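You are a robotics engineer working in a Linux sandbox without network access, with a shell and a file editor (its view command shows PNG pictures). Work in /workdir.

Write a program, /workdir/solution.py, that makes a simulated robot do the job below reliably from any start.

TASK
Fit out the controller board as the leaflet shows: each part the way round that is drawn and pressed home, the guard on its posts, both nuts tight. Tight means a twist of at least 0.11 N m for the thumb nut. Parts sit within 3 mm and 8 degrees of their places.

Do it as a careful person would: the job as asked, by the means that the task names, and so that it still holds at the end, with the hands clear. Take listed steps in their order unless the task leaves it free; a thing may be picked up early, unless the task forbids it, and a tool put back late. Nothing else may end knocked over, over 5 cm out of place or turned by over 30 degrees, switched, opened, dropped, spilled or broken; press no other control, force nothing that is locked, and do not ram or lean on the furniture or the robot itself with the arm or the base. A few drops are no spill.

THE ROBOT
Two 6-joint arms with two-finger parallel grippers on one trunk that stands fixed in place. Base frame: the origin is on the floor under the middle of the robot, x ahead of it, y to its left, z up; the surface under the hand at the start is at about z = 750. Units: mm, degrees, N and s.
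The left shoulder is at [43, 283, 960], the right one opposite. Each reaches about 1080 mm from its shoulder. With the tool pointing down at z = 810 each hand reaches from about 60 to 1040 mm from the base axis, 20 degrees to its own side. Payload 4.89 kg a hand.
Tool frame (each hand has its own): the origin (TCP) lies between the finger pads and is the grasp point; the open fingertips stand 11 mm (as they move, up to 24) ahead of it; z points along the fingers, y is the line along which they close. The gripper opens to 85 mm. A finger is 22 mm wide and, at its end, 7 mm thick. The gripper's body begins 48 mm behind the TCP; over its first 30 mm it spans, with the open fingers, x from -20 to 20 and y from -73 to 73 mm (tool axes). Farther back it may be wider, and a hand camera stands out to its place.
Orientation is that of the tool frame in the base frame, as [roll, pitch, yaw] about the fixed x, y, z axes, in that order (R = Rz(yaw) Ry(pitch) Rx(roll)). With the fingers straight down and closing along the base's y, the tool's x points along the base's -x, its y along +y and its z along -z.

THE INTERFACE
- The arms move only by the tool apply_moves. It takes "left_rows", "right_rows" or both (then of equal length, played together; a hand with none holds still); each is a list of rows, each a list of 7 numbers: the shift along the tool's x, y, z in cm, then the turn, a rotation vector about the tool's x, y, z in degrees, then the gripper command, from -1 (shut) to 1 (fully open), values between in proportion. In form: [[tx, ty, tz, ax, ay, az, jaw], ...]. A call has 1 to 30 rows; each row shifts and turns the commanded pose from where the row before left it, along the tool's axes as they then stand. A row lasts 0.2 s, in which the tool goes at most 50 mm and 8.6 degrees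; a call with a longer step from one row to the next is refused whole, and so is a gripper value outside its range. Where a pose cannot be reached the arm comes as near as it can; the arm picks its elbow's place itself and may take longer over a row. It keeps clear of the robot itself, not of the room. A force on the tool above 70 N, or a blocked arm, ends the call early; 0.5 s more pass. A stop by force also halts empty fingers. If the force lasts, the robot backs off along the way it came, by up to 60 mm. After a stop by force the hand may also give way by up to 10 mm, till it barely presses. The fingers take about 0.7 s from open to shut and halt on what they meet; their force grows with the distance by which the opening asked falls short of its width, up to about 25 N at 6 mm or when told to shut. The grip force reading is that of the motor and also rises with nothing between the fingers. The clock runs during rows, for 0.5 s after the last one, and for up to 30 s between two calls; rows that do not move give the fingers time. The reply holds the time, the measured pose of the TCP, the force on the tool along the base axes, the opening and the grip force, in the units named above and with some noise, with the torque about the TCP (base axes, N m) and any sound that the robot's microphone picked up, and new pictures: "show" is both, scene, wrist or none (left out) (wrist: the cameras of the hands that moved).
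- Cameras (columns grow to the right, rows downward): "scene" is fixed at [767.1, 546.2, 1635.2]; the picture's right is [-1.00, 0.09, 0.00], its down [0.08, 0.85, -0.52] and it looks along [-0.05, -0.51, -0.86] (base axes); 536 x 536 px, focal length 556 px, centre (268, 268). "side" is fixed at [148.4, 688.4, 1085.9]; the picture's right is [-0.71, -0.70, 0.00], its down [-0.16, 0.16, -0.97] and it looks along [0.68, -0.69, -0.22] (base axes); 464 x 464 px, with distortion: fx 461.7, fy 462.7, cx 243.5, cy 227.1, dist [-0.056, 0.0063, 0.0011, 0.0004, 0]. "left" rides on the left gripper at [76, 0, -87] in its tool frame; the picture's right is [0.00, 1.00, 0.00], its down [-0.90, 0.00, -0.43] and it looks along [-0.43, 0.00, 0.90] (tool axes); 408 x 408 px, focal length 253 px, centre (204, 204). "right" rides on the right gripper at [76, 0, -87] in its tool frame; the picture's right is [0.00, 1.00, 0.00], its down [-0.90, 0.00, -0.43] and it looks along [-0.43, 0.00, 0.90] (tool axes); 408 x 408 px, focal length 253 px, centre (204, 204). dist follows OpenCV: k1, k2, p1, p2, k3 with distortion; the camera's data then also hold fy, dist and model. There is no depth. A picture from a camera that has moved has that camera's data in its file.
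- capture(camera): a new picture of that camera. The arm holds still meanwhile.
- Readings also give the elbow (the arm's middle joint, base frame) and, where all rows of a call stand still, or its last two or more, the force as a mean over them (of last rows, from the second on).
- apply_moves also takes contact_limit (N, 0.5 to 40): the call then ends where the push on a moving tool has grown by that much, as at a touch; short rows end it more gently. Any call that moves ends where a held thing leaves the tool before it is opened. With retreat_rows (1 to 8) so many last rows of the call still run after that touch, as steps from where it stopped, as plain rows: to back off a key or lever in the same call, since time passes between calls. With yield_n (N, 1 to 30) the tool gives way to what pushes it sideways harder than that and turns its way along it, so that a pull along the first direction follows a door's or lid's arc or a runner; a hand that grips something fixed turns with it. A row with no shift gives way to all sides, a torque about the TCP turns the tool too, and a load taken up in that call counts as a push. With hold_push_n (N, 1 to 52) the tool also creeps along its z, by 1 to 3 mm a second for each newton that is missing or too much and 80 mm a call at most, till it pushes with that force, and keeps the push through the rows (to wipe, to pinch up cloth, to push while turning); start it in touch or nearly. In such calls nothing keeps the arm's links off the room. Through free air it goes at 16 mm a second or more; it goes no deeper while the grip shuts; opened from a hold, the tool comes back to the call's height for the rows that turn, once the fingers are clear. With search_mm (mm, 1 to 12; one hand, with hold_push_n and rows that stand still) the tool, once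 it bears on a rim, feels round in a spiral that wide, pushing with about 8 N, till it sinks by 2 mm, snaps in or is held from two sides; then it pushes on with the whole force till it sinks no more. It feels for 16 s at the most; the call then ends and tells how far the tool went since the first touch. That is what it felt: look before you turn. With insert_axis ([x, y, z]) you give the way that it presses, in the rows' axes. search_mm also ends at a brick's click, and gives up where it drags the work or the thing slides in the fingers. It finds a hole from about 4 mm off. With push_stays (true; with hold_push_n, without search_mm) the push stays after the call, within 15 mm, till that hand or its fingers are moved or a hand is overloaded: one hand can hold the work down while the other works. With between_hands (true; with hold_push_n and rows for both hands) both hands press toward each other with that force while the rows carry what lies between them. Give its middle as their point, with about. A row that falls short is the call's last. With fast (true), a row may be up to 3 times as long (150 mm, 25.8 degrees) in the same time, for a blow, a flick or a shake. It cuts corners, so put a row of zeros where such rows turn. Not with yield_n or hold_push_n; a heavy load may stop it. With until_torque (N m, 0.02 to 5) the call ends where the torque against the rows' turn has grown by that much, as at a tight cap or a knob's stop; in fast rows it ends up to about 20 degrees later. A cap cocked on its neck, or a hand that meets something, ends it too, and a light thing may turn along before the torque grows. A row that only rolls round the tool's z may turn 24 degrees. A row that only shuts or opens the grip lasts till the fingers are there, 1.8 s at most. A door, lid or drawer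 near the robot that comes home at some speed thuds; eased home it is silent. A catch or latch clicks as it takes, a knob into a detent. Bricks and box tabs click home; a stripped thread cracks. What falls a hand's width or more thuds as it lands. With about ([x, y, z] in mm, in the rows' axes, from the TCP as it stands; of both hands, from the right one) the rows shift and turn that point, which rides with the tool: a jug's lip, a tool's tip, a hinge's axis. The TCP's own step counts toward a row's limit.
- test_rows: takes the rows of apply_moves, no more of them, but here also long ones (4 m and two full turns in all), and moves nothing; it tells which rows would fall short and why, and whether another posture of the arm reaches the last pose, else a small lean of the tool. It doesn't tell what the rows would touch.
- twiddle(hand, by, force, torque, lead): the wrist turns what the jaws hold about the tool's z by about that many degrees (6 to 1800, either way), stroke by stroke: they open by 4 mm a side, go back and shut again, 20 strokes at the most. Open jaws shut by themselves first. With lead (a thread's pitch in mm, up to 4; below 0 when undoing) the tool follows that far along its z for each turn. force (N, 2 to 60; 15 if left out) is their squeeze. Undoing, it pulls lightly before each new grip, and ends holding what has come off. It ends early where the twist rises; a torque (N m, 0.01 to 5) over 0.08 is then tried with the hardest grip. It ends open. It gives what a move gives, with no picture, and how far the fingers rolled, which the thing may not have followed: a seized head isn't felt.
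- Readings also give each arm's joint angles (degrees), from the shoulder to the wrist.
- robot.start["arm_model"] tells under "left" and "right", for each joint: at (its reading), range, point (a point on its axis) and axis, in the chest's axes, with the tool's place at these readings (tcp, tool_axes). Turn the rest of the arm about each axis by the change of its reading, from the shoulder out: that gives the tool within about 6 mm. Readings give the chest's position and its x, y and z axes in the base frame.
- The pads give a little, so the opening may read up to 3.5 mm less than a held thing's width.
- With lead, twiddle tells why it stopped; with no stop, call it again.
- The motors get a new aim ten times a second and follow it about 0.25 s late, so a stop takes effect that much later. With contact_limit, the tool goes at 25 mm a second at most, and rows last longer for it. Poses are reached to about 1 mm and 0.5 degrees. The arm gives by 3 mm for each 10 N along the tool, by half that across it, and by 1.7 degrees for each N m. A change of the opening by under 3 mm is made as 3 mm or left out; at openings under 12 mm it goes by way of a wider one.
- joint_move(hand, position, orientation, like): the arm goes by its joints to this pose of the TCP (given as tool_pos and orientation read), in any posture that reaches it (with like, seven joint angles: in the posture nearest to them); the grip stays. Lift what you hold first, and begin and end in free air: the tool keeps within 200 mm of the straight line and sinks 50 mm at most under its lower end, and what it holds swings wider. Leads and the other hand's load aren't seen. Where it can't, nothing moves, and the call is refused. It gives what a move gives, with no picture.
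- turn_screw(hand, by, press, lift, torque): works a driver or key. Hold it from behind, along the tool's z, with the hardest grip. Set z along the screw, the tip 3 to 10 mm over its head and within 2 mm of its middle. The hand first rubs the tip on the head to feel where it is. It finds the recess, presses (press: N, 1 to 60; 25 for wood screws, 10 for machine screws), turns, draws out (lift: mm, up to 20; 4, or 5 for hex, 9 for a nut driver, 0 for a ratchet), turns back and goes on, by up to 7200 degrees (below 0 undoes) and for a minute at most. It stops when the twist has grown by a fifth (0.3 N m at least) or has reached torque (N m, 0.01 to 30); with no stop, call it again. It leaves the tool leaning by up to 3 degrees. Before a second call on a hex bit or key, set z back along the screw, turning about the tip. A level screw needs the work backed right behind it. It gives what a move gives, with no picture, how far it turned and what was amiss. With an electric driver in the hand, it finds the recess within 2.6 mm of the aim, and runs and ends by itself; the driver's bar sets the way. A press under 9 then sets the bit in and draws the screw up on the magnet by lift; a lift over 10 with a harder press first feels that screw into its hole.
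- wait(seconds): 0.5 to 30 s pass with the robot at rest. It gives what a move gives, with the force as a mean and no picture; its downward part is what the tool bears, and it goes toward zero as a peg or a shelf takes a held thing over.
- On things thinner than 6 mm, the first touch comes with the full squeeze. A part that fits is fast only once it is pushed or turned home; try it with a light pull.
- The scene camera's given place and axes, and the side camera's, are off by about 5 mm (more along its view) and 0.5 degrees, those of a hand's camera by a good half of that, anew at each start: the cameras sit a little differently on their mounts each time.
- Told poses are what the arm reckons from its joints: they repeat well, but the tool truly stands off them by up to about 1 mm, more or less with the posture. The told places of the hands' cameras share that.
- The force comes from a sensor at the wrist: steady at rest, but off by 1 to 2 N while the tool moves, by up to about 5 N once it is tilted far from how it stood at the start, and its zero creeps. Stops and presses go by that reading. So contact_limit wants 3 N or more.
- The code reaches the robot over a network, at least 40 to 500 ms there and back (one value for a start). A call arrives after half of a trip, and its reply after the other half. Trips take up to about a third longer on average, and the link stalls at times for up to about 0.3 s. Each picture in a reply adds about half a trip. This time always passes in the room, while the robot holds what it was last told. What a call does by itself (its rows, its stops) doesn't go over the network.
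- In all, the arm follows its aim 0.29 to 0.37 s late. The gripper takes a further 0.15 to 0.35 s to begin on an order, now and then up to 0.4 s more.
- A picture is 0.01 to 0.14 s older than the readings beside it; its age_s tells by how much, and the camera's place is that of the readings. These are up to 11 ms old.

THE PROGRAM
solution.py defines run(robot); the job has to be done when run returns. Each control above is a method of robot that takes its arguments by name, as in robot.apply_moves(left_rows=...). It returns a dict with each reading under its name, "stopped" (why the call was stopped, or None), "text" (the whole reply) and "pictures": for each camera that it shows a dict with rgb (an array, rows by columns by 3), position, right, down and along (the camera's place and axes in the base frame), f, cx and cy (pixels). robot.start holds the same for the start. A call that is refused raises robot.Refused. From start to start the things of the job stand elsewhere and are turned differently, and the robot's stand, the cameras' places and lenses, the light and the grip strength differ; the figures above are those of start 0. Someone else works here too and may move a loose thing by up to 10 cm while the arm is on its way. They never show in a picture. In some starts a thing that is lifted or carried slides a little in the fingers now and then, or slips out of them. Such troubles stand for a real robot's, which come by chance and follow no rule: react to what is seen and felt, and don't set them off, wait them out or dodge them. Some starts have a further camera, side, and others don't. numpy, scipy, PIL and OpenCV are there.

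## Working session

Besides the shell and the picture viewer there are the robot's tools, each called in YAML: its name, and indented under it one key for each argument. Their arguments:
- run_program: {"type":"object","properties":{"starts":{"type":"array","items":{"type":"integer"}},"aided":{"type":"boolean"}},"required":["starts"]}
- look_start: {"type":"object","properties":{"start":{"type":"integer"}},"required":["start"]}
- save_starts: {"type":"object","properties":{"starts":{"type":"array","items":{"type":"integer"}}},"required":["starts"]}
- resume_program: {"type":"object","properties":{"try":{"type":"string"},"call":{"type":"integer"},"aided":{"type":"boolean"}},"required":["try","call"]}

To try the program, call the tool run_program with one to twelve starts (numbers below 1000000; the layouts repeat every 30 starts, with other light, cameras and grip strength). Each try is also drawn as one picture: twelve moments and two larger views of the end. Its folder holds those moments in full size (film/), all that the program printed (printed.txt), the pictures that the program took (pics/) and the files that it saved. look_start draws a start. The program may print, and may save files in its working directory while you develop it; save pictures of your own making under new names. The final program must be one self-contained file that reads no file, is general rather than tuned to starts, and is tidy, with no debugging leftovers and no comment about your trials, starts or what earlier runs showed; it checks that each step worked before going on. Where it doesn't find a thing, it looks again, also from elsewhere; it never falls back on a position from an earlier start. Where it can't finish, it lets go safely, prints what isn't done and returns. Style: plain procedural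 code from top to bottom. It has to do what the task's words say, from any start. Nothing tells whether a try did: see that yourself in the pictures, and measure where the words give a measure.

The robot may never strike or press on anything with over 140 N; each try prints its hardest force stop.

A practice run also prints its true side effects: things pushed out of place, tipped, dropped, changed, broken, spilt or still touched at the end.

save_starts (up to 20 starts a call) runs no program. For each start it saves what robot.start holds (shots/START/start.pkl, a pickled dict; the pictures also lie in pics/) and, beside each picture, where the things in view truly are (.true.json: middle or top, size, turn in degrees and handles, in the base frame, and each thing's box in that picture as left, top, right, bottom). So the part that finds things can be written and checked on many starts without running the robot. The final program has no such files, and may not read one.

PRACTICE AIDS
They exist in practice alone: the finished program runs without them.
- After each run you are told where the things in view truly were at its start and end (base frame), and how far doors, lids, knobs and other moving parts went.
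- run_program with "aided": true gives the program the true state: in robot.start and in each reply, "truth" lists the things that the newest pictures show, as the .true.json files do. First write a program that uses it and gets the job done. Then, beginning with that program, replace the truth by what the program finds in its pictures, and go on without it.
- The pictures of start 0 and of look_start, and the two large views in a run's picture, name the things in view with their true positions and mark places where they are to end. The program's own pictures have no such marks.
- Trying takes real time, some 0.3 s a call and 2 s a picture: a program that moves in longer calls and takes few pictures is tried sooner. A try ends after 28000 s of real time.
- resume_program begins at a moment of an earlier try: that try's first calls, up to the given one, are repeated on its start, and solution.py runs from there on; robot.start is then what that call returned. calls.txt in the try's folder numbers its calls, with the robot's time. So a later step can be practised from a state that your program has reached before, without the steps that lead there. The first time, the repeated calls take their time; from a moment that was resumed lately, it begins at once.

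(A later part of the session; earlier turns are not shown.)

```bash
cd /workdir; for s in 99 161; do echo "#### $s"; awk '/===== flip knob/{p=1} p' runs/021_start$s/log.txt | grep -v "  bear " | cut -c1-230 | head -95; done
```

```text
#### 99
  399.3 ===== flip knob call 167
  410.8 inspect knob left [668.52  66.3  760.89] moved [ 0.13 -0.03  0.11] 2.0 tilt 2.0 score 0.96 0.29 ('speed knob', [668.0, 66.0, 762.0], 140.0, 0)
  410.8 STAGING knob right False 19.6 10 8.8
  424.2 glance knob [ 0.07 -0.08  0.04] 0.0 score 1.0 0.32
  432.5 shut 19.8 19.6 33.5 [2.3, 0.9, 2.3]
  443.1 put down [ 761.03 -169.18  763.36] [-0.01  0.09  3.87]
  452.8 inspect knob right [ 761.57 -167.67  763.33] moved [ 0.85  2.14 -0.29] 0.4 tilt 89.6 score 0.88 0.28 ('speed knob', [762.0, -167.0, 764.0], -151.0, 90)
  452.8 STAGING knob right False 19.6 10 10.4
  461.7 glance knob [ 0.14 -0.38  0.08] 0.0 score 0.96 0.32
  470.4 shut 19.5 19.6 31.1 [2.2, -1.6, 1.6]
  481.7 put down [ 760.79 -169.78  761.66] [-0.38  0.15  4.04]
  490.9 inspect knob right [ 760.87 -170.12  761.73] moved [ 0.22 -0.23 -0.16] 0.0 tilt 180.0 score 0.96 0.3 ('speed knob', [761.0, -170.0, 762.0], 19.0, 180)
  490.9 FLIPPED knob
  526.8 leaflet [102. -55.   0.]
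  526.8 surveyed missing 0 [('guard', [766.0, -225.0, 768.0], 1.16), ('knob', [761.0, -170.0, 762.0], 1.15), ('blue fuse', [682.0, -154.0, 756.0], 1.01), ('plug', [665.0, 12.0, 760.0], 0.97), ('nut', [660.0, 287.0, 759.0], 0.92), 
  526.8 ===== knob call 214
  550.2 inspect knob right [ 760.89 -170.04  761.61] moved [ 0.37  0.36 -0.21] 0.0 tilt 180.0 score 0.99 0.32 ('speed knob', [761.0, -170.0, 762.0], 19.0, 180)
  550.2 STAGING knob right False 19.6 10 8.8
  575.0 glance knob [-0.26 -0.2  -0.14] 0.0 score 1.09 0.37
  583.8 shut 19.5 19.6 31.9 [1.4, 1.3, 1.8]
  594.1 put down [ 760.6  -169.87  763.29] [ 0.22 -0.1   4.42]
  611.9 inspect knob right [ 760.85 -169.99  763.69] moved [ 0.17 -0.25 -0.01] 0.7 tilt 89.4 score 0.97 0.32 ('speed knob', [761.0, -170.0, 764.0], -150.0, 90)
  611.9 plan knob right 19.6 10 [1. 0. 0.] [ 5.01  0.   -4.  ] 9.3
  631.7 glance knob [-0.13 -0.08 -0.06] 0.0 score 1.19 0.41
  640.5 shut 19.5 19.6 31.2 [1.3, -1.2, 0.3]
  661.6 other hand sees [ 0.8   0.14 -0.18] [ 0.01 -0.69 -1.95] score 0.85 0.31
  681.4 other hand sees [-1.28 -0.82 -0.23] [ 0.   -0.43 -0.35] score 0.81 0.24
  681.4 take 19.6 [ 0. -0. -1.] [0.   0.   8.49] 6.7
  697.6 shut 19.5 19.6 32.6 [-0.6, 0.8, 0.0]
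  707.6 glance knob [1.  0.2 0.7] 0.0 score 0.64 0.15
  718.1 other hand sees [ 1.75 -0.24 -0.55] [0.39 0.32 0.  ] score 0.82 0.35
  725.8 glance knob [ 0.89 -0.08  0.61] 0.0 score 0.69 0.18
  728.3 homed (0, 0) [ 0.14 -0.38 12.26] [ 0.1   0.18 -0.02] 20.0
  736.4       >> apply_moves heard: snap
  742.2 IN knob [ 0.14 -0.28 -0.94]
  747.3 glance knob [ 0.19 -0.48  0.08] 0.1 score 0.9 0.26
  747.3 glance knob [ 0.19 -0.48  0.08] 0.1 score 0.9 0.26
  747.3 SEATED knob ('speed knob', [731.0, -42.0, 784.0], -134.0, 0) wanted [731.24 -41.24 783.09]
  747.3 ===== flip nut call 279
  754.7 inspect nut left [660.5  287.38 758.41] moved [ 0.12  0.25 -0.08] 6.1 tilt 0.0 score 0.9 0.29 ('thumb nut', [660.0, 287.0, 760.0], 175.0, 0)
  754.7 STAGING nut left False 19.4 10 10.6
  764.1 glance nut [-0.04 -0.19 -0.03] 0.0 score 0.82 0.25
  772.8 shut 19.8 19.4 32.5 [0.4, 0.5, -1.1]
  784.7 put down [ 760.36 -169.47  762.77] [0.12 0.51 5.21]
  798.9 inspect nut right [ 761.81 -167.58  763.75] moved [-1.69  0.64  0.39] 1.1 tilt 89.0 score 0.88 0.34 ('thumb nut', [762.0, -168.0, 764.0], 120.0, 90)
  798.9 NUDGE nut right [0.97 0.26 0.  ] 0.0 -7.2
  824.2 inspect nut right [ 774.02 -160.8   759.22] moved [ 0.03  3.64 -4.62] 89.0 tilt 0.0 score 1.06 0.38 ('thumb nut', [774.0, -161.0, 760.0], -161.0, 0)
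  824.2 STAGING nut left False 19.4 10 10.7
  836.1 glance nut [ 0.09 -0.1   0.05] 0.0 score 0.65 0.24
  844.3 shut 19.8 19.4 33.0 [-0.2, 0.7, 1.5]
  856.0 put down [ 761.09 -169.84  762.54] [0.01 0.12 5.95]
  870.1 inspect nut right [ 761.18 -171.84  763.59] moved [0.26 1.09 0.29] 2.0 tilt 88.7 score 0.86 0.33 ('thumb nut', [761.0, -172.0, 764.0], -2.0, 90)
  870.1 STAGING nut right False 19.4 10 10.3
  881.1 glance nut [-0.24 -0.01 -0.14] 0.0 score 0.67 0.22
  890.5 shut 19.5 19.4 32.6 [3.0, -0.6, 3.1]
  902.4 put down [ 760.91 -169.51  760.17] [0.01 0.64 5.13]
  939.0 leaflet [102.  -53.5   0. ]
  939.0 surveyed missing 0 [('guard', [766.0, -225.0, 768.0], 1.11), ('plug', [665.0, 11.0, 759.0], 0.96), ('blue fuse', [682.0, -154.0, 756.0], 0.95), ('nut', [761.0, -169.0, 757.0], 0.91), ('plug', [861.0, 268.0, 755.0], 0.91), 
  965.1 inspect nut right [ 760.66 -169.1   759.67] moved [0.36 0.32 2.66] 180.0 tilt 180.0 score 1.03 0.4 ('thumb nut', [761.0, -169.0, 760.0], -116.0, 180)
  979.4 inspect nut left [656.53 178.42 758.61] moved [-0.14  0.17 -0.55] 5.2 tilt 0.0 score 0.82 0.25 ('thumb nut', [657.0, 178.0, 760.0], -48.0, 0)
  979.4 ===== nut call 354
  991.8 inspect nut right [ 760.7  -168.96  759.63] moved [-0.   -0.13  0.22] 0.0 tilt 180.0 score 1.03 0.39 ('thumb nut', [761.0, -169.0, 760.0], -116.0, 180)
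  991.8 STAGING nut right False 19.4 10 12.9
 1006.0 glance nut [-0.07 -0.   -0.03] 0.0 score 0.8 0.3
 1016.2 shut 19.8 19.4 33.0 [2.9, 0.7, 2.6]
 1026.1 put down [ 760.82 -169.82  763.33] [-0.14  0.13  5.31]
 1042.9 inspect nut right [ 760.26 -169.79  763.19] moved [-0.61  0.08 -0.28] 1.3 tilt 90.2 score 0.74 0.27 ('thumb nut', [760.0, -170.0, 764.0], 31.0, 90)
 1042.9 STAGING nut right False 19.4 10 10.3
 1056.9 glance nut [0.18 0.03 0.1 ] 0.0 score 0.82 0.35
 1066.0 shut 19.5 19.4 32.2 [2.6, -1.5, 1.7]
 1074.9 put down [ 760.95 -169.37  760.19] [0.26 0.1  5.86]
 1089.7 inspect nut right [ 761.11 -169.35  759.26] moved [ 0.21  0.64 -0.74] 0.0 tilt 0.0 score 1.05 0.36 ('thumb nut', [761.0, -169.0, 760.0], 93.0, 0)
 1089.7 plan nut left 19.4 10 [ 0. -0. -1.] [ 0.  -0.   3.3] 14.1
 1101.9 glance nut [ 0.13 -0.04  0.07] 0.0 score 0.89 0.3
 1111.5 shut 19.5 19.4 32.5 [-0.2, -0.2, -0.1]
 1117.3 glance nut [-0.09 -0.13 -0.07] 0.1 score 0.84 0.27
 1119.6 homed (0, 0) [ 0.03  0.29 10.71] [-0.1   0.09  0.12] 6
 1123.0       >> apply_moves the left tool went since the first touch: [0.8, -0.6, -0.4] | stopped in row 4 (left hand): it sank and bears again, or is held from two sides; the commanded pose is now the measured one
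 1129.1 MISSED nut [ 0.63 -0.31  8.11]
 1134.0 homed (0, 0) [ 0.23 -0.21 11.01] [-0.1   0.19  0.12] 6
 1155.5 MISSED nut [-1.87 -0.31  6.71]
 1157.0       >> apply_moves heard: thud, thud
 1168.4 other hand sees [ 3.77  0.3  -5.65] [ 4.92 42.99 21.49] score 0.34 0.22
 1174.4       >> apply_moves heard: thud
 1192.1 other hand sees [1.31 0.71 4.11] [-16.5  -22.71  23.58] score 0.68 0.28
 1208.0 other hand sees [-0.34  0.24  0.03] [-21.49   2.08  24.28] score 0.84 0.34
 1208.0 take 19.4 [-0.87  0.    0.5 ] [-10.02   0.    -0.52] 21.2
 1218.2       >> apply_moves stopped in row 2 (right hand): the held thing left the tool; the commanded pose is now the measured one
 1221.8 shut 19.5 19.4 32.9 [2.9, -0.6, 3.1]
 1240.6 other hand sees [ 0.13 -0.06 -1.09] [ 7.97 27.31 -7.48] score 0.69 0.23
 1240.6 SETBACK nut the other hand cannot take the nut
 1260.8 put down [ 760.79 -169.31  759.24] [0.08 0.01 1.79]
 1273.5 kit [ 0.04  0.63 -0.02] [-0.    0.    0.01] 0.01
 1273.5 kit [10.45  3.86 -1.03] [ 0.  0. -0.] 0.01
 1273.5 inspect nut right [ 761.07 -169.54  759.42] moved [ 0.27 -0.23  0.18] 0.0 tilt 180.0 score 1.0 0.38 ('thumb nut', [761.0, -169.0, 760.0], -15.0, 180)
#### 161
  430.4 ===== flip knob call 151
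  438.6 inspect knob left [641.5  211.17 762.01] moved [0.13 0.22 0.04] 1.1 tilt 0.0 score 1.01 0.31 ('speed knob', [641.0, 211.0, 762.0], -53.0, 0)
  438.6 STAGING knob right False 19.6 10 9.0
  450.4 glance knob [ 0.13 -0.23  0.06] 0.0 score 0.81 0.21
  460.0 shut 19.5 19.6 32.8 [3.2, 0.2, 2.0]
  471.0 put down [ 710.41 -170.3   764.59] [0.97 0.44 3.51]
  481.0 inspect knob right [ 710.79 -170.51  764.53] moved [ 0.27 -0.14 -0.01] 0.8 tilt 90.6 score 0.87 0.25 ('speed knob', [711.0, -170.0, 764.0], 31.0, 90)
  481.0 STAGING knob right False 19.6 10 9.2
  491.8 glance knob [-0.01 -0.3  -0.  ] 0.0 score 0.95 0.3
  501.7 shut 19.5 19.6 33.5 [-0.2, 1.9, 3.4]
  513.2 put down [ 710.7  -170.39  762.27] [-0.34 -0.69  5.85]
  523.2 inspect knob right [ 711.13 -171.04  762.6 ] moved [ 0.64 -0.85 -0.05] 0.0 tilt 180.0 score 0.94 0.28 ('speed knob', [711.0, -171.0, 762.0], -116.0, 180)
  523.2 FLIPPED knob
  560.4 leaflet [111. -61.   0.]
  560.4 surveyed missing 0 [('guard', [716.0, -225.0, 769.0], 0.87), ('knob', [711.0, -171.0, 763.0], 1.09), ('blue fuse', [614.0, -75.0, 757.0], 1.03), ('nut', [619.0, 137.0, 759.0], 1.01), ('plug', [642.0, 374.0, 759.0], 1.01), 
  560.4 ===== knob call 198
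  587.1 inspect knob right [ 711.13 -171.19  762.79] moved [ 0.32  0.23 -0.4 ] 0.0 tilt 180.0 score 0.97 0.3 ('speed knob', [711.0, -171.0, 762.0], -116.0, 180)
  587.1 plan knob right 19.6 10 [ 0.   -0.5   0.87] [0.   0.24 7.58] 8.6
  602.6 glance knob [-0.05 -0.2  -0.03] 0.0 score 1.2 0.41
  611.8 shut 19.9 19.6 33.9 [2.2, -0.8, -1.0]
  632.0 other hand sees [-0.46 -0.08 -0.21] [ 1.23 -4.12 -0.67] score 1.01 0.32
  632.0 take 19.6 [ 0.   -0.5  -0.87] [  0.   -10.15  14.42] 20.6
  648.7 shut 19.9 19.6 33.9 [-0.7, 0.4, -0.6]
  661.4 glance knob [-0.18 -0.42 -0.11] 0.0 score 0.87 0.32
  667.6 homed (0, 0) [ 0.37 -0.06 12.01] [ 0.17 -0.39 -0.12] 20.0
  675.5       >> apply_moves heard: snap
  683.4 IN knob [ 0.17 -0.56 -0.79]
  689.2 glance knob [ 0.08 -0.23  0.03] 0.1 score 1.02 0.33
  689.2 glance knob [ 0.08 -0.23  0.03] 0.1 score 1.02 0.33
  689.2 SEATED knob ('speed knob', [681.0, -42.0, 784.0], 98.0, 0) wanted [680.86 -41.65 784.08]
  689.2 ===== flip nut call 238
  699.6 inspect nut left [806.79 280.84 755.72] moved [-0.49 -0.16  0.87] 3.4 tilt 5.0 score 0.91 0.31 ('thumb nut', [807.0, 281.0, 756.0], -11.0, 5)
  699.6 STAGING nut left False 19.4 10 11.3
  711.6 glance nut [-0.31  0.36 -0.17] 0.0 score 0.43 0.15
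  721.3 shut 19.9 19.4 33.5 [-1.6, 1.4, 1.7]
  732.8 put down [620.4  179.98 763.44] [ 0.62 -0.01  6.77]
  743.7 inspect nut left [621.85 177.1  763.01] moved [-0.28 -0.09 -0.41] 3.2 tilt 87.7 score 0.69 0.23 ('thumb nut', [622.0, 177.0, 764.0], -148.0, 90)
  743.7 STAGING nut left False 19.4 10 10.3
  754.6 glance nut [ 0.06 -0.41  0.04] 0.0 score 0.74 0.27
  764.6 shut 19.5 19.4 33.8 [0.8, -2.1, 0.7]
  775.5 put down [620.39 180.18 759.73] [0.09 0.01 6.06]
  785.6 inspect nut left [620.81 179.73 759.4 ] moved [ 0.35 -0.3  -3.53] 0.0 tilt 180.0 score 1.0 0.36 ('thumb nut', [621.0, 180.0, 760.0], 79.0, 180)
  785.6 FLIPPED nut
  822.3 leaflet [111. -61.   0.]
  822.3 surveyed missing 0 [('guard', [716.0, -225.0, 768.0], 0.83), ('blue fuse', [614.0, -75.0, 757.0], 1.07), ('nut', [619.0, 137.0, 759.0], 1.01), ('nut', [621.0, 180.0, 759.0], 1.0), ('processor', [821.0, 357.0, 759.0], 0.97)
  855.0 inspect nut left [618.62 136.88 759.05] moved [-0.13  0.09 -0.17] 0.0 tilt 0.0 score 1.01 0.34 ('thumb nut', [618.0, 137.0, 760.0], -65.0, 0)
  863.5 inspect nut left [621.08 179.8  759.16] moved [-0.04  0.24  0.11] 0.9 tilt 180.0 score 0.93 0.32 ('thumb nut', [621.0, 180.0, 760.0], 79.0, 180)
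  863.5 ===== nut call 291
  872.2 inspect nut left [620.98 180.05 759.66] moved [0.08 0.02 0.2 ] 0.0 tilt 180.0 score 0.97 0.34 ('thumb nut', [621.0, 180.0, 760.0], 79.0, 180)
  872.2 STAGING nut left False 19.4 10 13.3
  887.3 glance nut [-0.04  0.03 -0.02] 0.0 score 0.72 0.24
  896.8 shut 19.9 19.4 33.5 [-1.9, 1.1, 2.5]
  907.7 put down [620.62 179.64 763.31] [ 0.11 -0.33  5.09]
  926.1 inspect nut left [619.98 179.84 763.33] moved [-0.68 -0.3   0.11] 3.0 tilt 92.5 score 0.77 0.28 ('thumb nut', [620.0, 180.0, 764.0], -149.0, 90)
  926.1 STAGING nut left False 19.4 10 12.2
  941.1 glance nut [ 0.04 -0.33  0.03] 0.0 score 0.79 0.3
  950.6 shut 19.5 19.4 33.9 [1.1, -2.0, 0.7]
  962.9 put down [ 730.99 -169.64  759.88] [ 0.29 -0.14  9.75]
  985.0 inspect nut right [ 731.2  -170.09  760.22] moved [ 0.58 -0.05 -0.65] 0.0 tilt 0.0 score 1.0 0.34 ('thumb nut', [731.0, -170.0, 760.0], 139.0, 0)
  985.0 plan nut right 19.4 10 [ 0. -0. -1.] [ 0.  -0.   3.3] 12.5
  996.9 glance nut [0.   0.12 0.  ] 0.0 score 0.99 0.34
 1006.8 shut 19.5 19.4 34.3 [-0.7, 1.0, 0.4]
 1013.0 glance nut [ 0.19 -0.07  0.14] 0.0 score 0.9 0.31
 1017.5 homed (0, 0) [-0.16  0.05 10.  ] [ 0.07  0.09 -0.35] 6
 1020.1       >> apply_moves the right tool went since the first touch: [-0.9, -0.7, -0.3] | stopped in row 4 (right hand): it sank and bears again, or is held from two sides; the commanded pose is now the measured one
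 1026.9 MISSED nut [-0.86 -0.75  7.8 ]
 1028.8 homed (0, 0) [ 0.24 -0.05 10.6 ] [-0.03  0.26 -0.25] 6
 1032.8       >> apply_moves the right tool went since the first touch: [-0.9, -0.7, -0.1] | stopped in row 4 (right hand): it sank and bears again, or is held from two sides; the commanded pose is now the measured one
 1037.3 MISSED nut [-0.96 -0.75  7.7 ]
 1049.0 other hand sees [ 0.4   0.36 -0.36] [ 1.98 -2.59  4.75] score 0.63 0.3
 1056.4 glance nut [-0.25  0.04 -0.18] 0.1 score 0.88 0.29
 1060.8 homed (0, 0) [ 0.04  0.   10.83] [-0.27  0.08  0.18] 6
 1064.9       >> apply_moves the right tool went since the first touch: [-0.1, -0.1, -0.2] | stopped in row 4 (right hand): it sank and bears again, or is held from two sides; the commanded pose is now the measured one
 1070.3 MISSED nut [0.04 0.1  7.23]
 1072.2 homed (0, 0) [-0.16  0.2  11.03] [-0.08 -0.05  0.17] 6
 1095.9 MISSED nut [-2.96 -1.5   6.53]
 1097.6 SETBACK nut the nut does not go in
 1110.6 put down [ 710.67 -169.35  761.14] [-0.1   0.62 -1.67]
 1124.4 kit [-1.68 -0.76 -0.32] [0.   0.   0.42] 0.27
 1124.4 inspect nut right [ 710.77 -168.58  760.36] moved [ 1.78  1.53 -0.45] 0.0 tilt 0.0 score 1.04 0.37 ('thumb nut', [711.0, -168.0, 760.0], 122.0, 0)
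 1124.4 NUDGE nut left [1. 0. 0.] 0.0 -6.6
 1160.7 inspect nut right [ 723.18 -169.19  760.06] moved [ 0.29 -0.73 -0.17] 0.0 tilt 0.0 score 0.98 0.33 ('thumb nut', [723.0, -169.0, 760.0], 119.0, 0)
 1160.7 plan nut right 19.4 10 [ 0.  0. -1.] [0.  0.  3.3] 12.4
 1170.0 glance nut [0.1  0.21 0.06] 0.0 score 0.9 0.28
 1179.4 shut 19.9 19.4 34.1 [-0.8, 0.8, 1.3]
 1185.5 kit [ 4.44  4.05 -2.3 ] [ 0.   -0.   -0.03] 0.04
 1185.5 kit [ 4.14  8.86 -1.26] [ 0.    0.   -0.14] 0.12
 1185.5 BOARD UNSEEN
 1188.5 kit [ 3.87 -3.08  0.35] [ 0.   -0.   -0.13] 0.07
 1188.5 kit [ 4.12  8.78 -1.51] [-0.   -0.   -0.13] 0.14
 1188.5 BOARD UNSEEN
 1191.5 kit [ 3.93  4.4  -0.31] [ 0.    0.   -0.04] 0.08
 1191.5 kit [ 3.96 11.45  4.13] [ 0.   -0.   -0.23] 0.16
 1191.5 BOARD UNSEEN
 1194.7 SETBACK nut the board is not where it was
```

View /workdir/runs/021_start99/film.png

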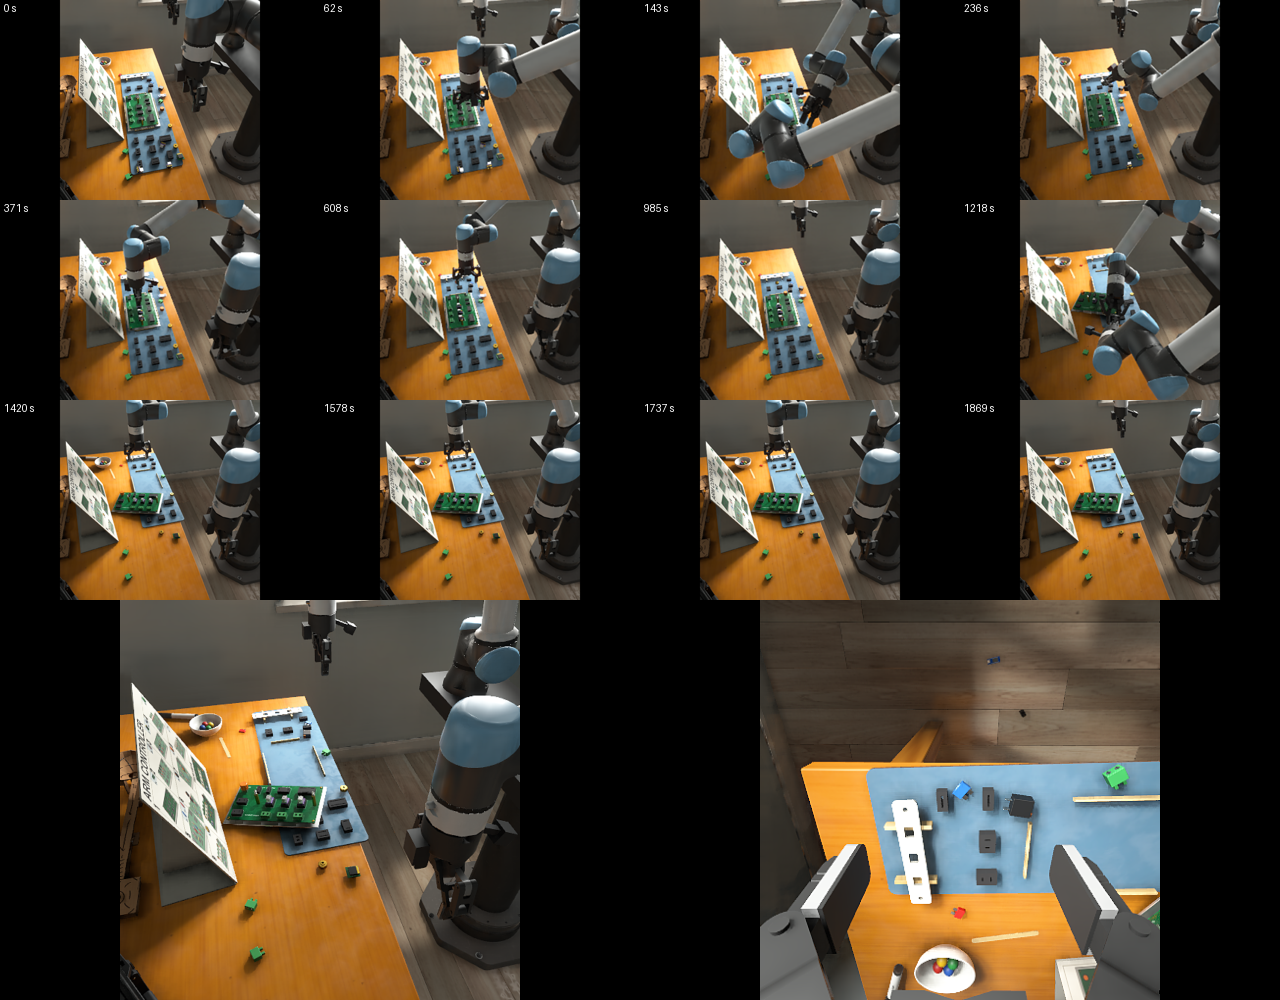

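```bash
cd /workdir; awk '$2>1116 && $2<1175' runs/021_start99/moves.txt | cut -c1-260; echo; awk '$2>1012 && $2<1104' runs/021_start161/moves.txt | cut -c1-230
```

```text
401 1117.3 cpu 0.1 apply_m left 14 {'show': 'wrist'} [776.6, 151.2, 839.4] [-179.9, -0.2, -179.9] [-0.8, -0.6, -0.9] 19.5 
402 1119.6 cpu 0.7 apply_m left 4  [776.7, 151.1, 835.4] [-179.9, -0.2, -179.9] [-0.2, -0.1, 0.2] 19.5 
403 1120.7 cpu 0.0 apply_m left 2  [776.4, 151.1, 833.1] [-179.9, -0.2, -179.8] [-0.3, -0.2, -0.5] 19.5 
404 1121.9 cpu 0.0 apply_m left 2  [776.4, 151.1, 833.0] [-179.9, -0.2, -179.8] [-0.1, 0.2, 2.5] 19.5 
405 1123.0 cpu 0.0 apply_m left 2  [776.4, 151.1, 833.0] [-179.9, -0.2, -179.8] [-1.4, -0.1, 7.1] 19.5 
406 1129.1 cpu 0.0 apply_m left 4 {'hold_push_n': 8, 'search_mm': 3, 'insert_axis': [-0.003490651415223732, 0.0017453177327606496, 0.9999923845803572]} [777.3, 150.5, 832.8] [179.8, -0.1, -179.7] [-1.9, 1.2, 1.3] 19.5 the left tool went since the first touch: 
407 1130.9 cpu 0.0 apply_m left 5  [776.5, 151.5, 835.6] [179.9, -0.2, 179.8] [-0.9, -0.8, -0.4] 19.5 
408 1132.4 cpu 0.0 apply_m left 4  [776.2, 150.6, 835.2] [-179.8, -0.2, -179.9] [-0.9, -0.1, -0.7] 19.5 
409 1134.0 cpu 0.0 apply_m left 4  [776.9, 150.6, 835.7] [-179.9, -0.3, -179.9] [-2.2, 0.1, 0.8] 19.5 
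410 1135.1 cpu 0.0 apply_m left 2  [776.7, 150.9, 832.7] [-179.9, -0.3, -179.9] [-1.4, 1.8, -2.3] 19.5 
411 1136.3 cpu 0.0 apply_m left 2  [776.8, 150.9, 832.7] [-179.9, -0.2, -179.9] [-0.1, 0.6, 2.5] 19.5 
412 1137.4 cpu 0.0 apply_m left 2  [776.8, 150.8, 832.7] [180.0, -0.2, -179.8] [-2.0, 1.0, 7.6] 19.5 
413 1154.3 cpu 0.0 apply_m left 4 {'hold_push_n': 8, 'search_mm': 3, 'insert_axis': [-0.003490651415223732, -1.224631764810795e-16, 0.9999939076577904]} [774.8, 150.5, 831.4] [-179.6, 0.0, 177.7] [2.8, -3.2, 5.3] 19.5 the left tool went since the first touch: 
414 1155.5 cpu 0.0 apply_m left 2  [774.8, 150.5, 831.4] [-179.6, 0.0, 177.7] [3.7, -3.2, 3.7] 19.5 
415 1157.0 cpu 0.0 apply_m left 4  [774.0, 151.2, 833.8] [179.8, -0.6, 179.8] [0.9, -3.8, -8.0] 19.5 
416 1160.7 cpu 0.1 apply_m left 14  [726.9, -94.1, 827.0] [179.9, 44.7, 135.4] [0.9, 9.4, -1.0] 19.5 heard: thud, thud
417 1165.3 cpu 0.0 apply_m right 19 {'show': 'wrist'} [755.6, -175.8, 831.5] [-134.8, 0.0, 45.1] [1.2, -1.8, 1.1] 84.8 
418 1166.7 cpu 0.1 apply_m right 3 {'show': 'wrist'} [704.3, -155.3, 882.6] [-135.1, -0.1, 45.0] [2.1, -1.6, 1.1] 84.8 
419 1168.4 cpu 0.1 apply_m right 3 {'show': 'wrist'} [772.7, -132.8, 850.1] [-135.2, 0.1, 44.7] [1.0, -1.7, 1.7] 84.8 
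420 1174.4 cpu 1.4 apply_m right 19  [582.7, -375.5, 950.4] [180.0, -0.2, -179.6] [1.4, -1.1, 0.0] 84.8 

336 1013.0 cpu 0.1 apply_m right 14 {'show': 'wrist'} [726.0, 150.4, 842.7] [179.9, 0.0, -149.9] [-0.8, 0.9, 0.2] 19.5 
337 1015.8 cpu 1.0 apply_m right 4  [727.4, 149.9, 836.6] [179.9, 0.0, -149.9] [-0.5, 1.0, 0.3] 19.5 
338 1017.5 cpu 0.0 apply_m right 4  [726.9, 150.6, 835.8] [179.9, 0.0, -150.4] [-0.6, 0.6, 0.1] 19.5 
339 1018.8 cpu 0.0 apply_m right 2  [727.0, 150.6, 833.9] [-180.0, -0.1, -150.4] [-0.5, 0.3, 0.5] 19.5 
340 1020.1 cpu 0.0 apply_m right 2  [727.0, 150.6, 833.9] [-180.0, 0.0, -150.4] [-1.0, 0.7, 5.1] 19.5 
341 1026.9 cpu 0.0 apply_m right 4 {'hold_push_n': 8, 'search_mm': 3, 'insert_axis': [-0.0, 1.2246467991473532e-16, 1.0]} [726.2, 149.8, 833.6] [179.8, 0.7, -150.2] [-0.3, 1.1, 1.3] 19.5 the right tool went since the first touch: 
342 1028.8 cpu 0.0 apply_m right 5  [727.3, 150.5, 836.4] [179.9, -0.2, -150.3] [-0.2, 0.9, 0.1] 19.5 
343 1030.1 cpu 0.0 apply_m right 2  [726.9, 150.8, 833.6] [-180.0, -0.2, -150.3] [-0.6, 2.1, -1.4] 19.5 
344 1031.4 cpu 0.0 apply_m right 2  [727.0, 150.7, 833.5] [-180.0, -0.2, -150.3] [-1.0, 0.9, 4.3] 19.5 
345 1032.8 cpu 0.0 apply_m right 2  [727.0, 150.7, 833.5] [-180.0, -0.2, -150.3] [-2.7, 0.1, 7.9] 19.5 
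346 1037.3 cpu 0.0 apply_m right 4 {'hold_push_n': 8, 'search_mm': 3, 'insert_axis': [-0.0034906514152237326, 1.2240642527361345e-16, 0.9999939076577904]} [726.1, 149.8, 833.5] [179.8, 0.5, -150.2] [-2.7, -0.3, 2.5] 19.5 the right
347 1039.0 cpu 0.0 apply_m right 4  [727.9, 151.2, 842.8] [179.9, -0.1, -150.2] [-0.9, 1.2, -0.7] 19.5 
348 1043.0 cpu 0.1 apply_m right 15  [685.2, 195.4, 824.8] [-180.0, 45.1, -89.8] [2.1, 1.2, 2.8] 19.5 
349 1045.6 cpu 0.0 apply_m left 8 {'show': 'wrist'} [718.9, 271.5, 833.0] [-135.2, -0.1, 179.9] [-1.1, 0.8, -0.1] 84.8 
350 1047.3 cpu 0.1 apply_m left 3 {'show': 'wrist'} [740.6, 221.5, 884.8] [-134.8, 0.2, 179.9] [-0.8, 0.4, -0.7] 84.8 
351 1049.0 cpu 0.1 apply_m left 3 {'show': 'wrist'} [676.0, 252.5, 852.6] [-135.1, 0.0, -180.0] [-0.4, 0.2, 0.0] 84.8 
352 1052.4 cpu 1.0 apply_m left 7  [530.3, 445.4, 949.7] [-179.7, 0.0, -179.6] [0.0, -0.2, 0.4] 84.8 
353 1056.4 cpu 0.0 apply_m right 15 {'show': 'wrist'} [727.5, 150.6, 841.8] [-179.6, -1.3, -150.3] [-0.7, 1.1, 0.2] 19.5 
354 1059.1 cpu 0.8 apply_m right 4  [727.3, 151.1, 836.4] [179.7, -0.9, -149.8] [-0.6, 0.8, 0.4] 19.5 
355 1060.8 cpu 0.0 apply_m right 4  [726.9, 150.9, 836.6] [-179.8, -1.3, -149.8] [-0.3, 1.2, -0.1] 19.5 
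356 1062.1 cpu 0.0 apply_m right 2  [726.9, 151.0, 834.6] [-179.8, -1.2, -149.8] [-0.4, 1.4, 0.0] 19.5 
357 1063.5 cpu 0.0 apply_m right 2  [727.0, 151.1, 833.3] [-179.8, -1.2, -149.8] [-0.2, 1.1, 1.1] 19.5 
358 1064.9 cpu 0.0 apply_m right 2  [727.0, 151.1, 833.3] [-179.8, -1.2, -149.8] [-1.7, 0.8, 7.2] 19.5 
359 1070.3 cpu 0.0 apply_m right 4 {'hold_push_n': 8, 'search_mm': 3, 'insert_axis': [-0.020942419883356957, 0.003489885857684726, 0.9997745924687872]} [726.9, 151.0, 833.0] [-179.8, -1.5, -149.8] [-0.1, 1.4, 1.0] 19.5 the right t
360 1072.2 cpu 0.0 apply_m right 5  [726.7, 151.1, 836.8] [-179.9, -1.1, -149.8] [-0.5, 1.3, -0.2] 19.5 
361 1073.5 cpu 0.0 apply_m right 2  [726.6, 150.9, 834.8] [-179.9, -1.1, -149.8] [-1.0, 1.1, 0.1] 19.5 
362 1074.9 cpu 0.0 apply_m right 2  [726.5, 150.9, 833.4] [-179.9, -1.1, -149.8] [-0.9, 0.7, 1.5] 19.5 
363 1076.2 cpu 0.0 apply_m right 2  [726.5, 150.9, 833.4] [-179.9, -1.0, -149.8] [-1.0, 0.8, 4.7] 19.5 
364 1093.3 cpu 0.0 apply_m right 4 {'hold_push_n': 8, 'search_mm': 3, 'insert_axis': [-0.017452406437283515, 0.0017450625439345098, 0.9998461723016525]} [723.9, 149.4, 832.3] [179.7, -2.1, -151.1] [12.4, 2.4, 5.4] 19.5 the right t
365 1094.6 cpu 0.0 apply_m right 2  [723.8, 149.5, 832.2] [179.7, -2.1, -151.1] [10.4, -0.1, 3.8] 19.5 
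366 1095.9 cpu 0.0 apply_m right 2  [723.6, 149.5, 832.3] [179.8, -2.1, -151.1] [10.2, -0.1, 2.3] 19.5 
367 1097.6 cpu 0.0 apply_m right 4  [721.8, 150.4, 836.1] [179.7, -2.4, -149.9] [-1.2, -3.0, -6.4] 19.5 
368 1098.9 cpu 0.0 apply_m left 2  [530.6, 445.4, 949.6] [-179.8, -0.1, -179.7] [0.1, -0.3, 0.6] 84.8 
369 1100.3 cpu 0.0 apply_m right 2  [721.8, 150.5, 836.2] [179.8, -2.4, -149.9] [-1.4, -2.6, -6.1] 19.5 
370 1102.6 cpu 0.0 apply_m right 7  [722.7, 152.2, 872.6] [179.7, -2.0, -149.8] [-1.1, 1.2, -0.2] 19.9 
```

```bash
cd /workdir; for s in 131 98; do echo "#### $s"; awk '/===== knob/{p=1} p' runs/021_start$s/log.txt | grep -E "inspect|STAG|NUDGE|homed|IN |MISS|SEAT|SETB|DOUBT|TURN|>>|twid|bear" | cut -c1-200 | tail -42; done; grep -h "DOUBT\|TURNED" runs/021*/log.txt; grep -h "IN nut\|MISSED nut" runs/01[4-8]*/log.txt | sed 's/[][]/ /g' | awk '{printf "%s:%s ", $2,$6} END{print ""}'
```

```text
#### 131
  692.3 inspect knob left [620.54 179.73 760.77] moved [ 0.11  0.02 -0.18] 0.0 tilt 0.0 score 0.98 0.29 ('speed knob', [620.0, 180.0, 762.0], -13.0, 0)
  729.0 homed (0, 0) [ 0.21 -0.32 11.85] [-0.03 -0.06  0.05] 20.0
  730.3    bear 10.0:3
  731.5    bear 5.8:0
  732.8    bear 2.8:-1
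  734.1    bear 0.8:2
  735.4    bear 0.7:8
  736.6    bear 0.6:14
  737.9    bear 0.5:16
  737.9       >> apply_moves heard: snap
  739.2    bear -0.8:18*
  740.5    bear -1.7:19*
  743.1 IN knob [-0.09 -0.12 -1.75]
  748.3 SEATED knob ('speed knob', [680.0, -42.0, 784.0], -17.0, 0) wanted [680.2  -41.99 782.11]
  757.3 inspect nut left [618.12 136.62 757.7 ] moved [-0.06  0.17 -0.16] 1.5 tilt 4.4 score 0.92 0.3 ('thumb nut', [618.0, 137.0, 760.0], -65.0, 0)
  757.3 STAGING nut right False 19.4 10 10.4
  807.4 inspect nut left [621.77 149.21 762.7 ] moved [-0.11  2.14  0.82] 1.9 tilt 91.4 score 0.71 0.26 ('thumb nut', [622.0, 150.0, 764.0], 31.0, 90)
  807.4 STAGING nut left False 19.4 10 10.8
  845.2 inspect nut left [620.16 151.   757.39] moved [ 0.    1.11 -4.37] 0.0 tilt 180.0 score 0.87 0.28 ('thumb nut', [620.0, 151.0, 760.0], 175.0, 180)
  910.7 inspect nut left [620.16 150.63 757.45] moved [0.44 0.1  2.31] 180.0 tilt 180.0 score 0.9 0.3 ('thumb nut', [620.0, 151.0, 760.0], 175.0, 180)
  922.1 inspect nut left [806.5  280.37 753.91] moved [ 0.33 -0.45 -0.02] 4.6 tilt 4.6 score 0.78 0.24 ('thumb nut', [807.0, 281.0, 756.0], -11.0, 5)
  932.4 inspect nut left [620.23 150.61 757.73] moved [0.13 0.05 0.32] 0.0 tilt 180.0 score 0.89 0.29 ('thumb nut', [620.0, 151.0, 760.0], 175.0, 180)
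  932.4 STAGING nut left False 19.4 10 13.8
  985.6 inspect nut left [620.03 151.23 762.45] moved [-0.2   1.43  0.26] 4.2 tilt 94.0 score 0.63 0.2 ('thumb nut', [620.0, 151.0, 764.0], 31.0, 90)
  985.6 STAGING nut left False 19.4 10 12.5
 1042.1 inspect nut left [620.72 149.99 757.58] moved [ 0.51  0.17 -0.9 ] 0.0 tilt 0.0 score 0.92 0.29 ('thumb nut', [621.0, 150.0, 760.0], 47.0, 0)
 1063.8       >> apply_moves stopped in row 7 (right hand): the held thing left the tool; the commanded pose is now the measured one
 1065.8 SETBACK nut the nut has slipped
 1126.5 inspect nut left [621.59 146.13 757.8 ] moved [-0.19 -0.08 -0.5 ] 0.0 tilt 0.0 score 0.94 0.3 ('thumb nut', [622.0, 147.0, 760.0], 36.0, 0)
 1155.8 homed (0, 0) [-0.25 -0.38 10.38] [ 0.31 -0.34 -0.11] 6
 1157.0    bear 8.5:1
 1158.3    bear 8.5:3
 1159.6    bear 8.4:7
 1179.2 IN nut [3.25 1.02 2.88]
 1244.3 twiddle None 1050.0 [ 5.25 98.53 72.11] [-1.1, 0.4, 0.0]
 1306.9 twiddle None 900.0 [ 4.55 98.03 69.61] [-1.5, 1.2, 0.2]
 1306.9       >> twiddle fingers rolled: 200.0 | strokes: 5 | stopped: the twist at the wrist rose to the torque asked for
 1350.1 twiddle the twist at the wrist rose to the torque asked for 200.0 [ 4.85 98.53 69.11] [-1.0, 0.3, 0.0]
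 1355.9 SEATED nut ('thumb nut', [726.0, 149.0, 808.0], 23.0, 0) wanted [726.56 148.66 803.12]
#### 98
  591.8 homed (0, 0) [-0.02 -0.23 11.43] [0.11 0.19 0.13] 19.1
  592.9    bear 11.3:4
  594.0    bear 4.7:0
  595.1    bear 2.0:0
  596.3    bear 0.8:3
  597.4    bear 0.6:7
  598.5    bear 0.4:11
  599.7    bear 0.3:16
  599.7       >> apply_moves heard: snap
  600.8    bear -0.5:16*
  601.9    bear -0.5:17*
  603.1    bear -0.5:20*
  606.4 IN knob [ 0.58 -0.03 -0.47]
  611.4 SEATED knob ('speed knob', [830.0, -92.0, 784.0], -19.0, 0) wanted [830.14 -91.4  784.  ]
  623.7 inspect nut right [ 760.12 -167.42  759.07] moved [ 0.47 -0.25  0.96] 0.0 tilt 0.0 score 0.96 0.32 ('thumb nut', [761.0, -168.0, 760.0], 72.0, 0)
  623.7 STAGING nut left False 19.4 10 10.5
  672.6 inspect nut left [770.25  96.91 762.74] moved [-1.6  -0.63 -0.76] 1.2 tilt 91.2 score 0.76 0.28 ('thumb nut', [770.0, 97.0, 764.0], -151.0, 90)
  672.6 STAGING nut right False 19.4 10 11.0
  716.6 inspect nut right [ 771.01 -110.43  759.  ] moved [ 1.29 -1.18 -3.88] 0.0 tilt 180.0 score 0.94 0.33 ('thumb nut', [771.0, -111.0, 760.0], 20.0, 180)
  777.0 inspect nut right [ 771.04 -110.57  759.2 ] moved [0.29 0.41 0.08] 0.0 tilt 180.0 score 0.93 0.32 ('thumb nut', [771.0, -111.0, 760.0], 20.0, 180)
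  786.7 inspect nut right [739.56   8.62 754.99] moved [ 0.13 -0.04  0.21] 2.5 tilt 0.0 score 0.88 0.27 ('thumb nut', [740.0, 8.0, 756.0], -167.0, 0)
  794.2 inspect nut right [ 771.04 -110.51  759.2 ] moved [ 0.02 -0.04  0.07] 0.0 tilt 180.0 score 0.94 0.34 ('thumb nut', [771.0, -111.0, 760.0], 20.0, 180)
  794.2 STAGING nut right False 19.4 10 13.8
  846.6 inspect nut right [769.02 -97.74 763.22] moved [-0.73  1.6  -0.28] 3.6 tilt 93.4 score 0.68 0.22 ('thumb nut', [770.0, -99.0, 764.0], -150.0, 90)
  846.6 STAGING nut right False 19.4 10 13.3
  900.0 inspect nut right [769.14 -98.99 759.43] moved [-0.52  0.33 -0.38] 0.0 tilt 0.0 score 0.93 0.29 ('thumb nut', [769.0, -100.0, 760.0], -100.0, 0)
  933.1 homed (0, 0) [ 0.43  0.27 11.32] [-0.6   0.09 -0.01] 6
  934.2    bear 8.7:-1
  935.4    bear 8.7:6
  935.4       >> apply_moves the left tool went since the first touch: [-0.3, 0.5, -2.0] | stopped in row 4 (left hand): it sank and bears again, or is held from two sides; the commanded pose is now t
  942.9 MISSED nut [-0.07  0.77  6.82]
  947.7 homed (0, 0) [-0.27 -0.53 10.02] [-0.1  -0.11 -0.11] 6
  948.8    bear 7.5:-1
  949.9    bear 7.1:0
  951.0    bear 6.9:4
  952.2    bear 6.9:7
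  971.4 IN nut [0.03 2.97 1.92]
 1033.7 twiddle None 1060.0 [  6.33 103.1   71.62] [-0.6, 0.2, -0.6]
 1095.8 twiddle None 900.0 [  7.03 102.8   70.62] [-1.4, 0.5, -0.3]
 1095.8       >> twiddle fingers rolled: 182.0 | strokes: 4 | stopped: the twist at the wrist rose to the torque asked for
 1129.5 twiddle the twist at the wrist rose to the torque asked for 182.0 [  7.53 102.7   70.72] [-1.3, -0.3, -0.2]
 1134.6 SEATED nut ('thumb nut', [877.0, 103.0, 808.0], -71.0, 0) wanted [877.23 102.89 803.89]
  364.9 DOUBT 0.22 0.52 False False
  364.9 TURNED ROUND
IN:4.87 IN:4.2 IN:5.11 IN:3.92 IN:4.27 IN:4.33 IN:4.12 IN:4.4 IN:4.8 IN:4.54 IN:4.34 IN:4.46 IN:4.6 IN:4.18 IN:4.81 IN:4.5 IN:4.62 IN:4.49 IN:4.14 IN:4.38 IN:3.88 IN:3.71 IN:4.1 IN:5.36 IN:4.76 IN:4.36 IN:4.46 IN:4.29 IN:5.35 IN:4.89 IN:4.9 IN:4.49 IN:3.75 IN:4.47 IN:4. IN:4.39 IN:4.41 IN:4.06 IN:3.97 IN:4.26 IN:4.26 IN:4.28 IN:3.37 IN:4.12 IN:4.33 IN:4.69 IN:3.94 IN:4.74 IN:4.38 IN:4.13 IN:4.62 IN:4.23 IN:4.75 IN:4.86 IN:3.5 IN:4.27 IN:4.95 IN:4.54 IN:3.94 IN:4.7 IN:4.43 IN:4.48 IN:4.11 IN:4.81 IN:4.2 IN:4.35 IN:4.88 IN:4.33 IN:5.1 IN:4.58 IN:4.5 IN:3.8 
```

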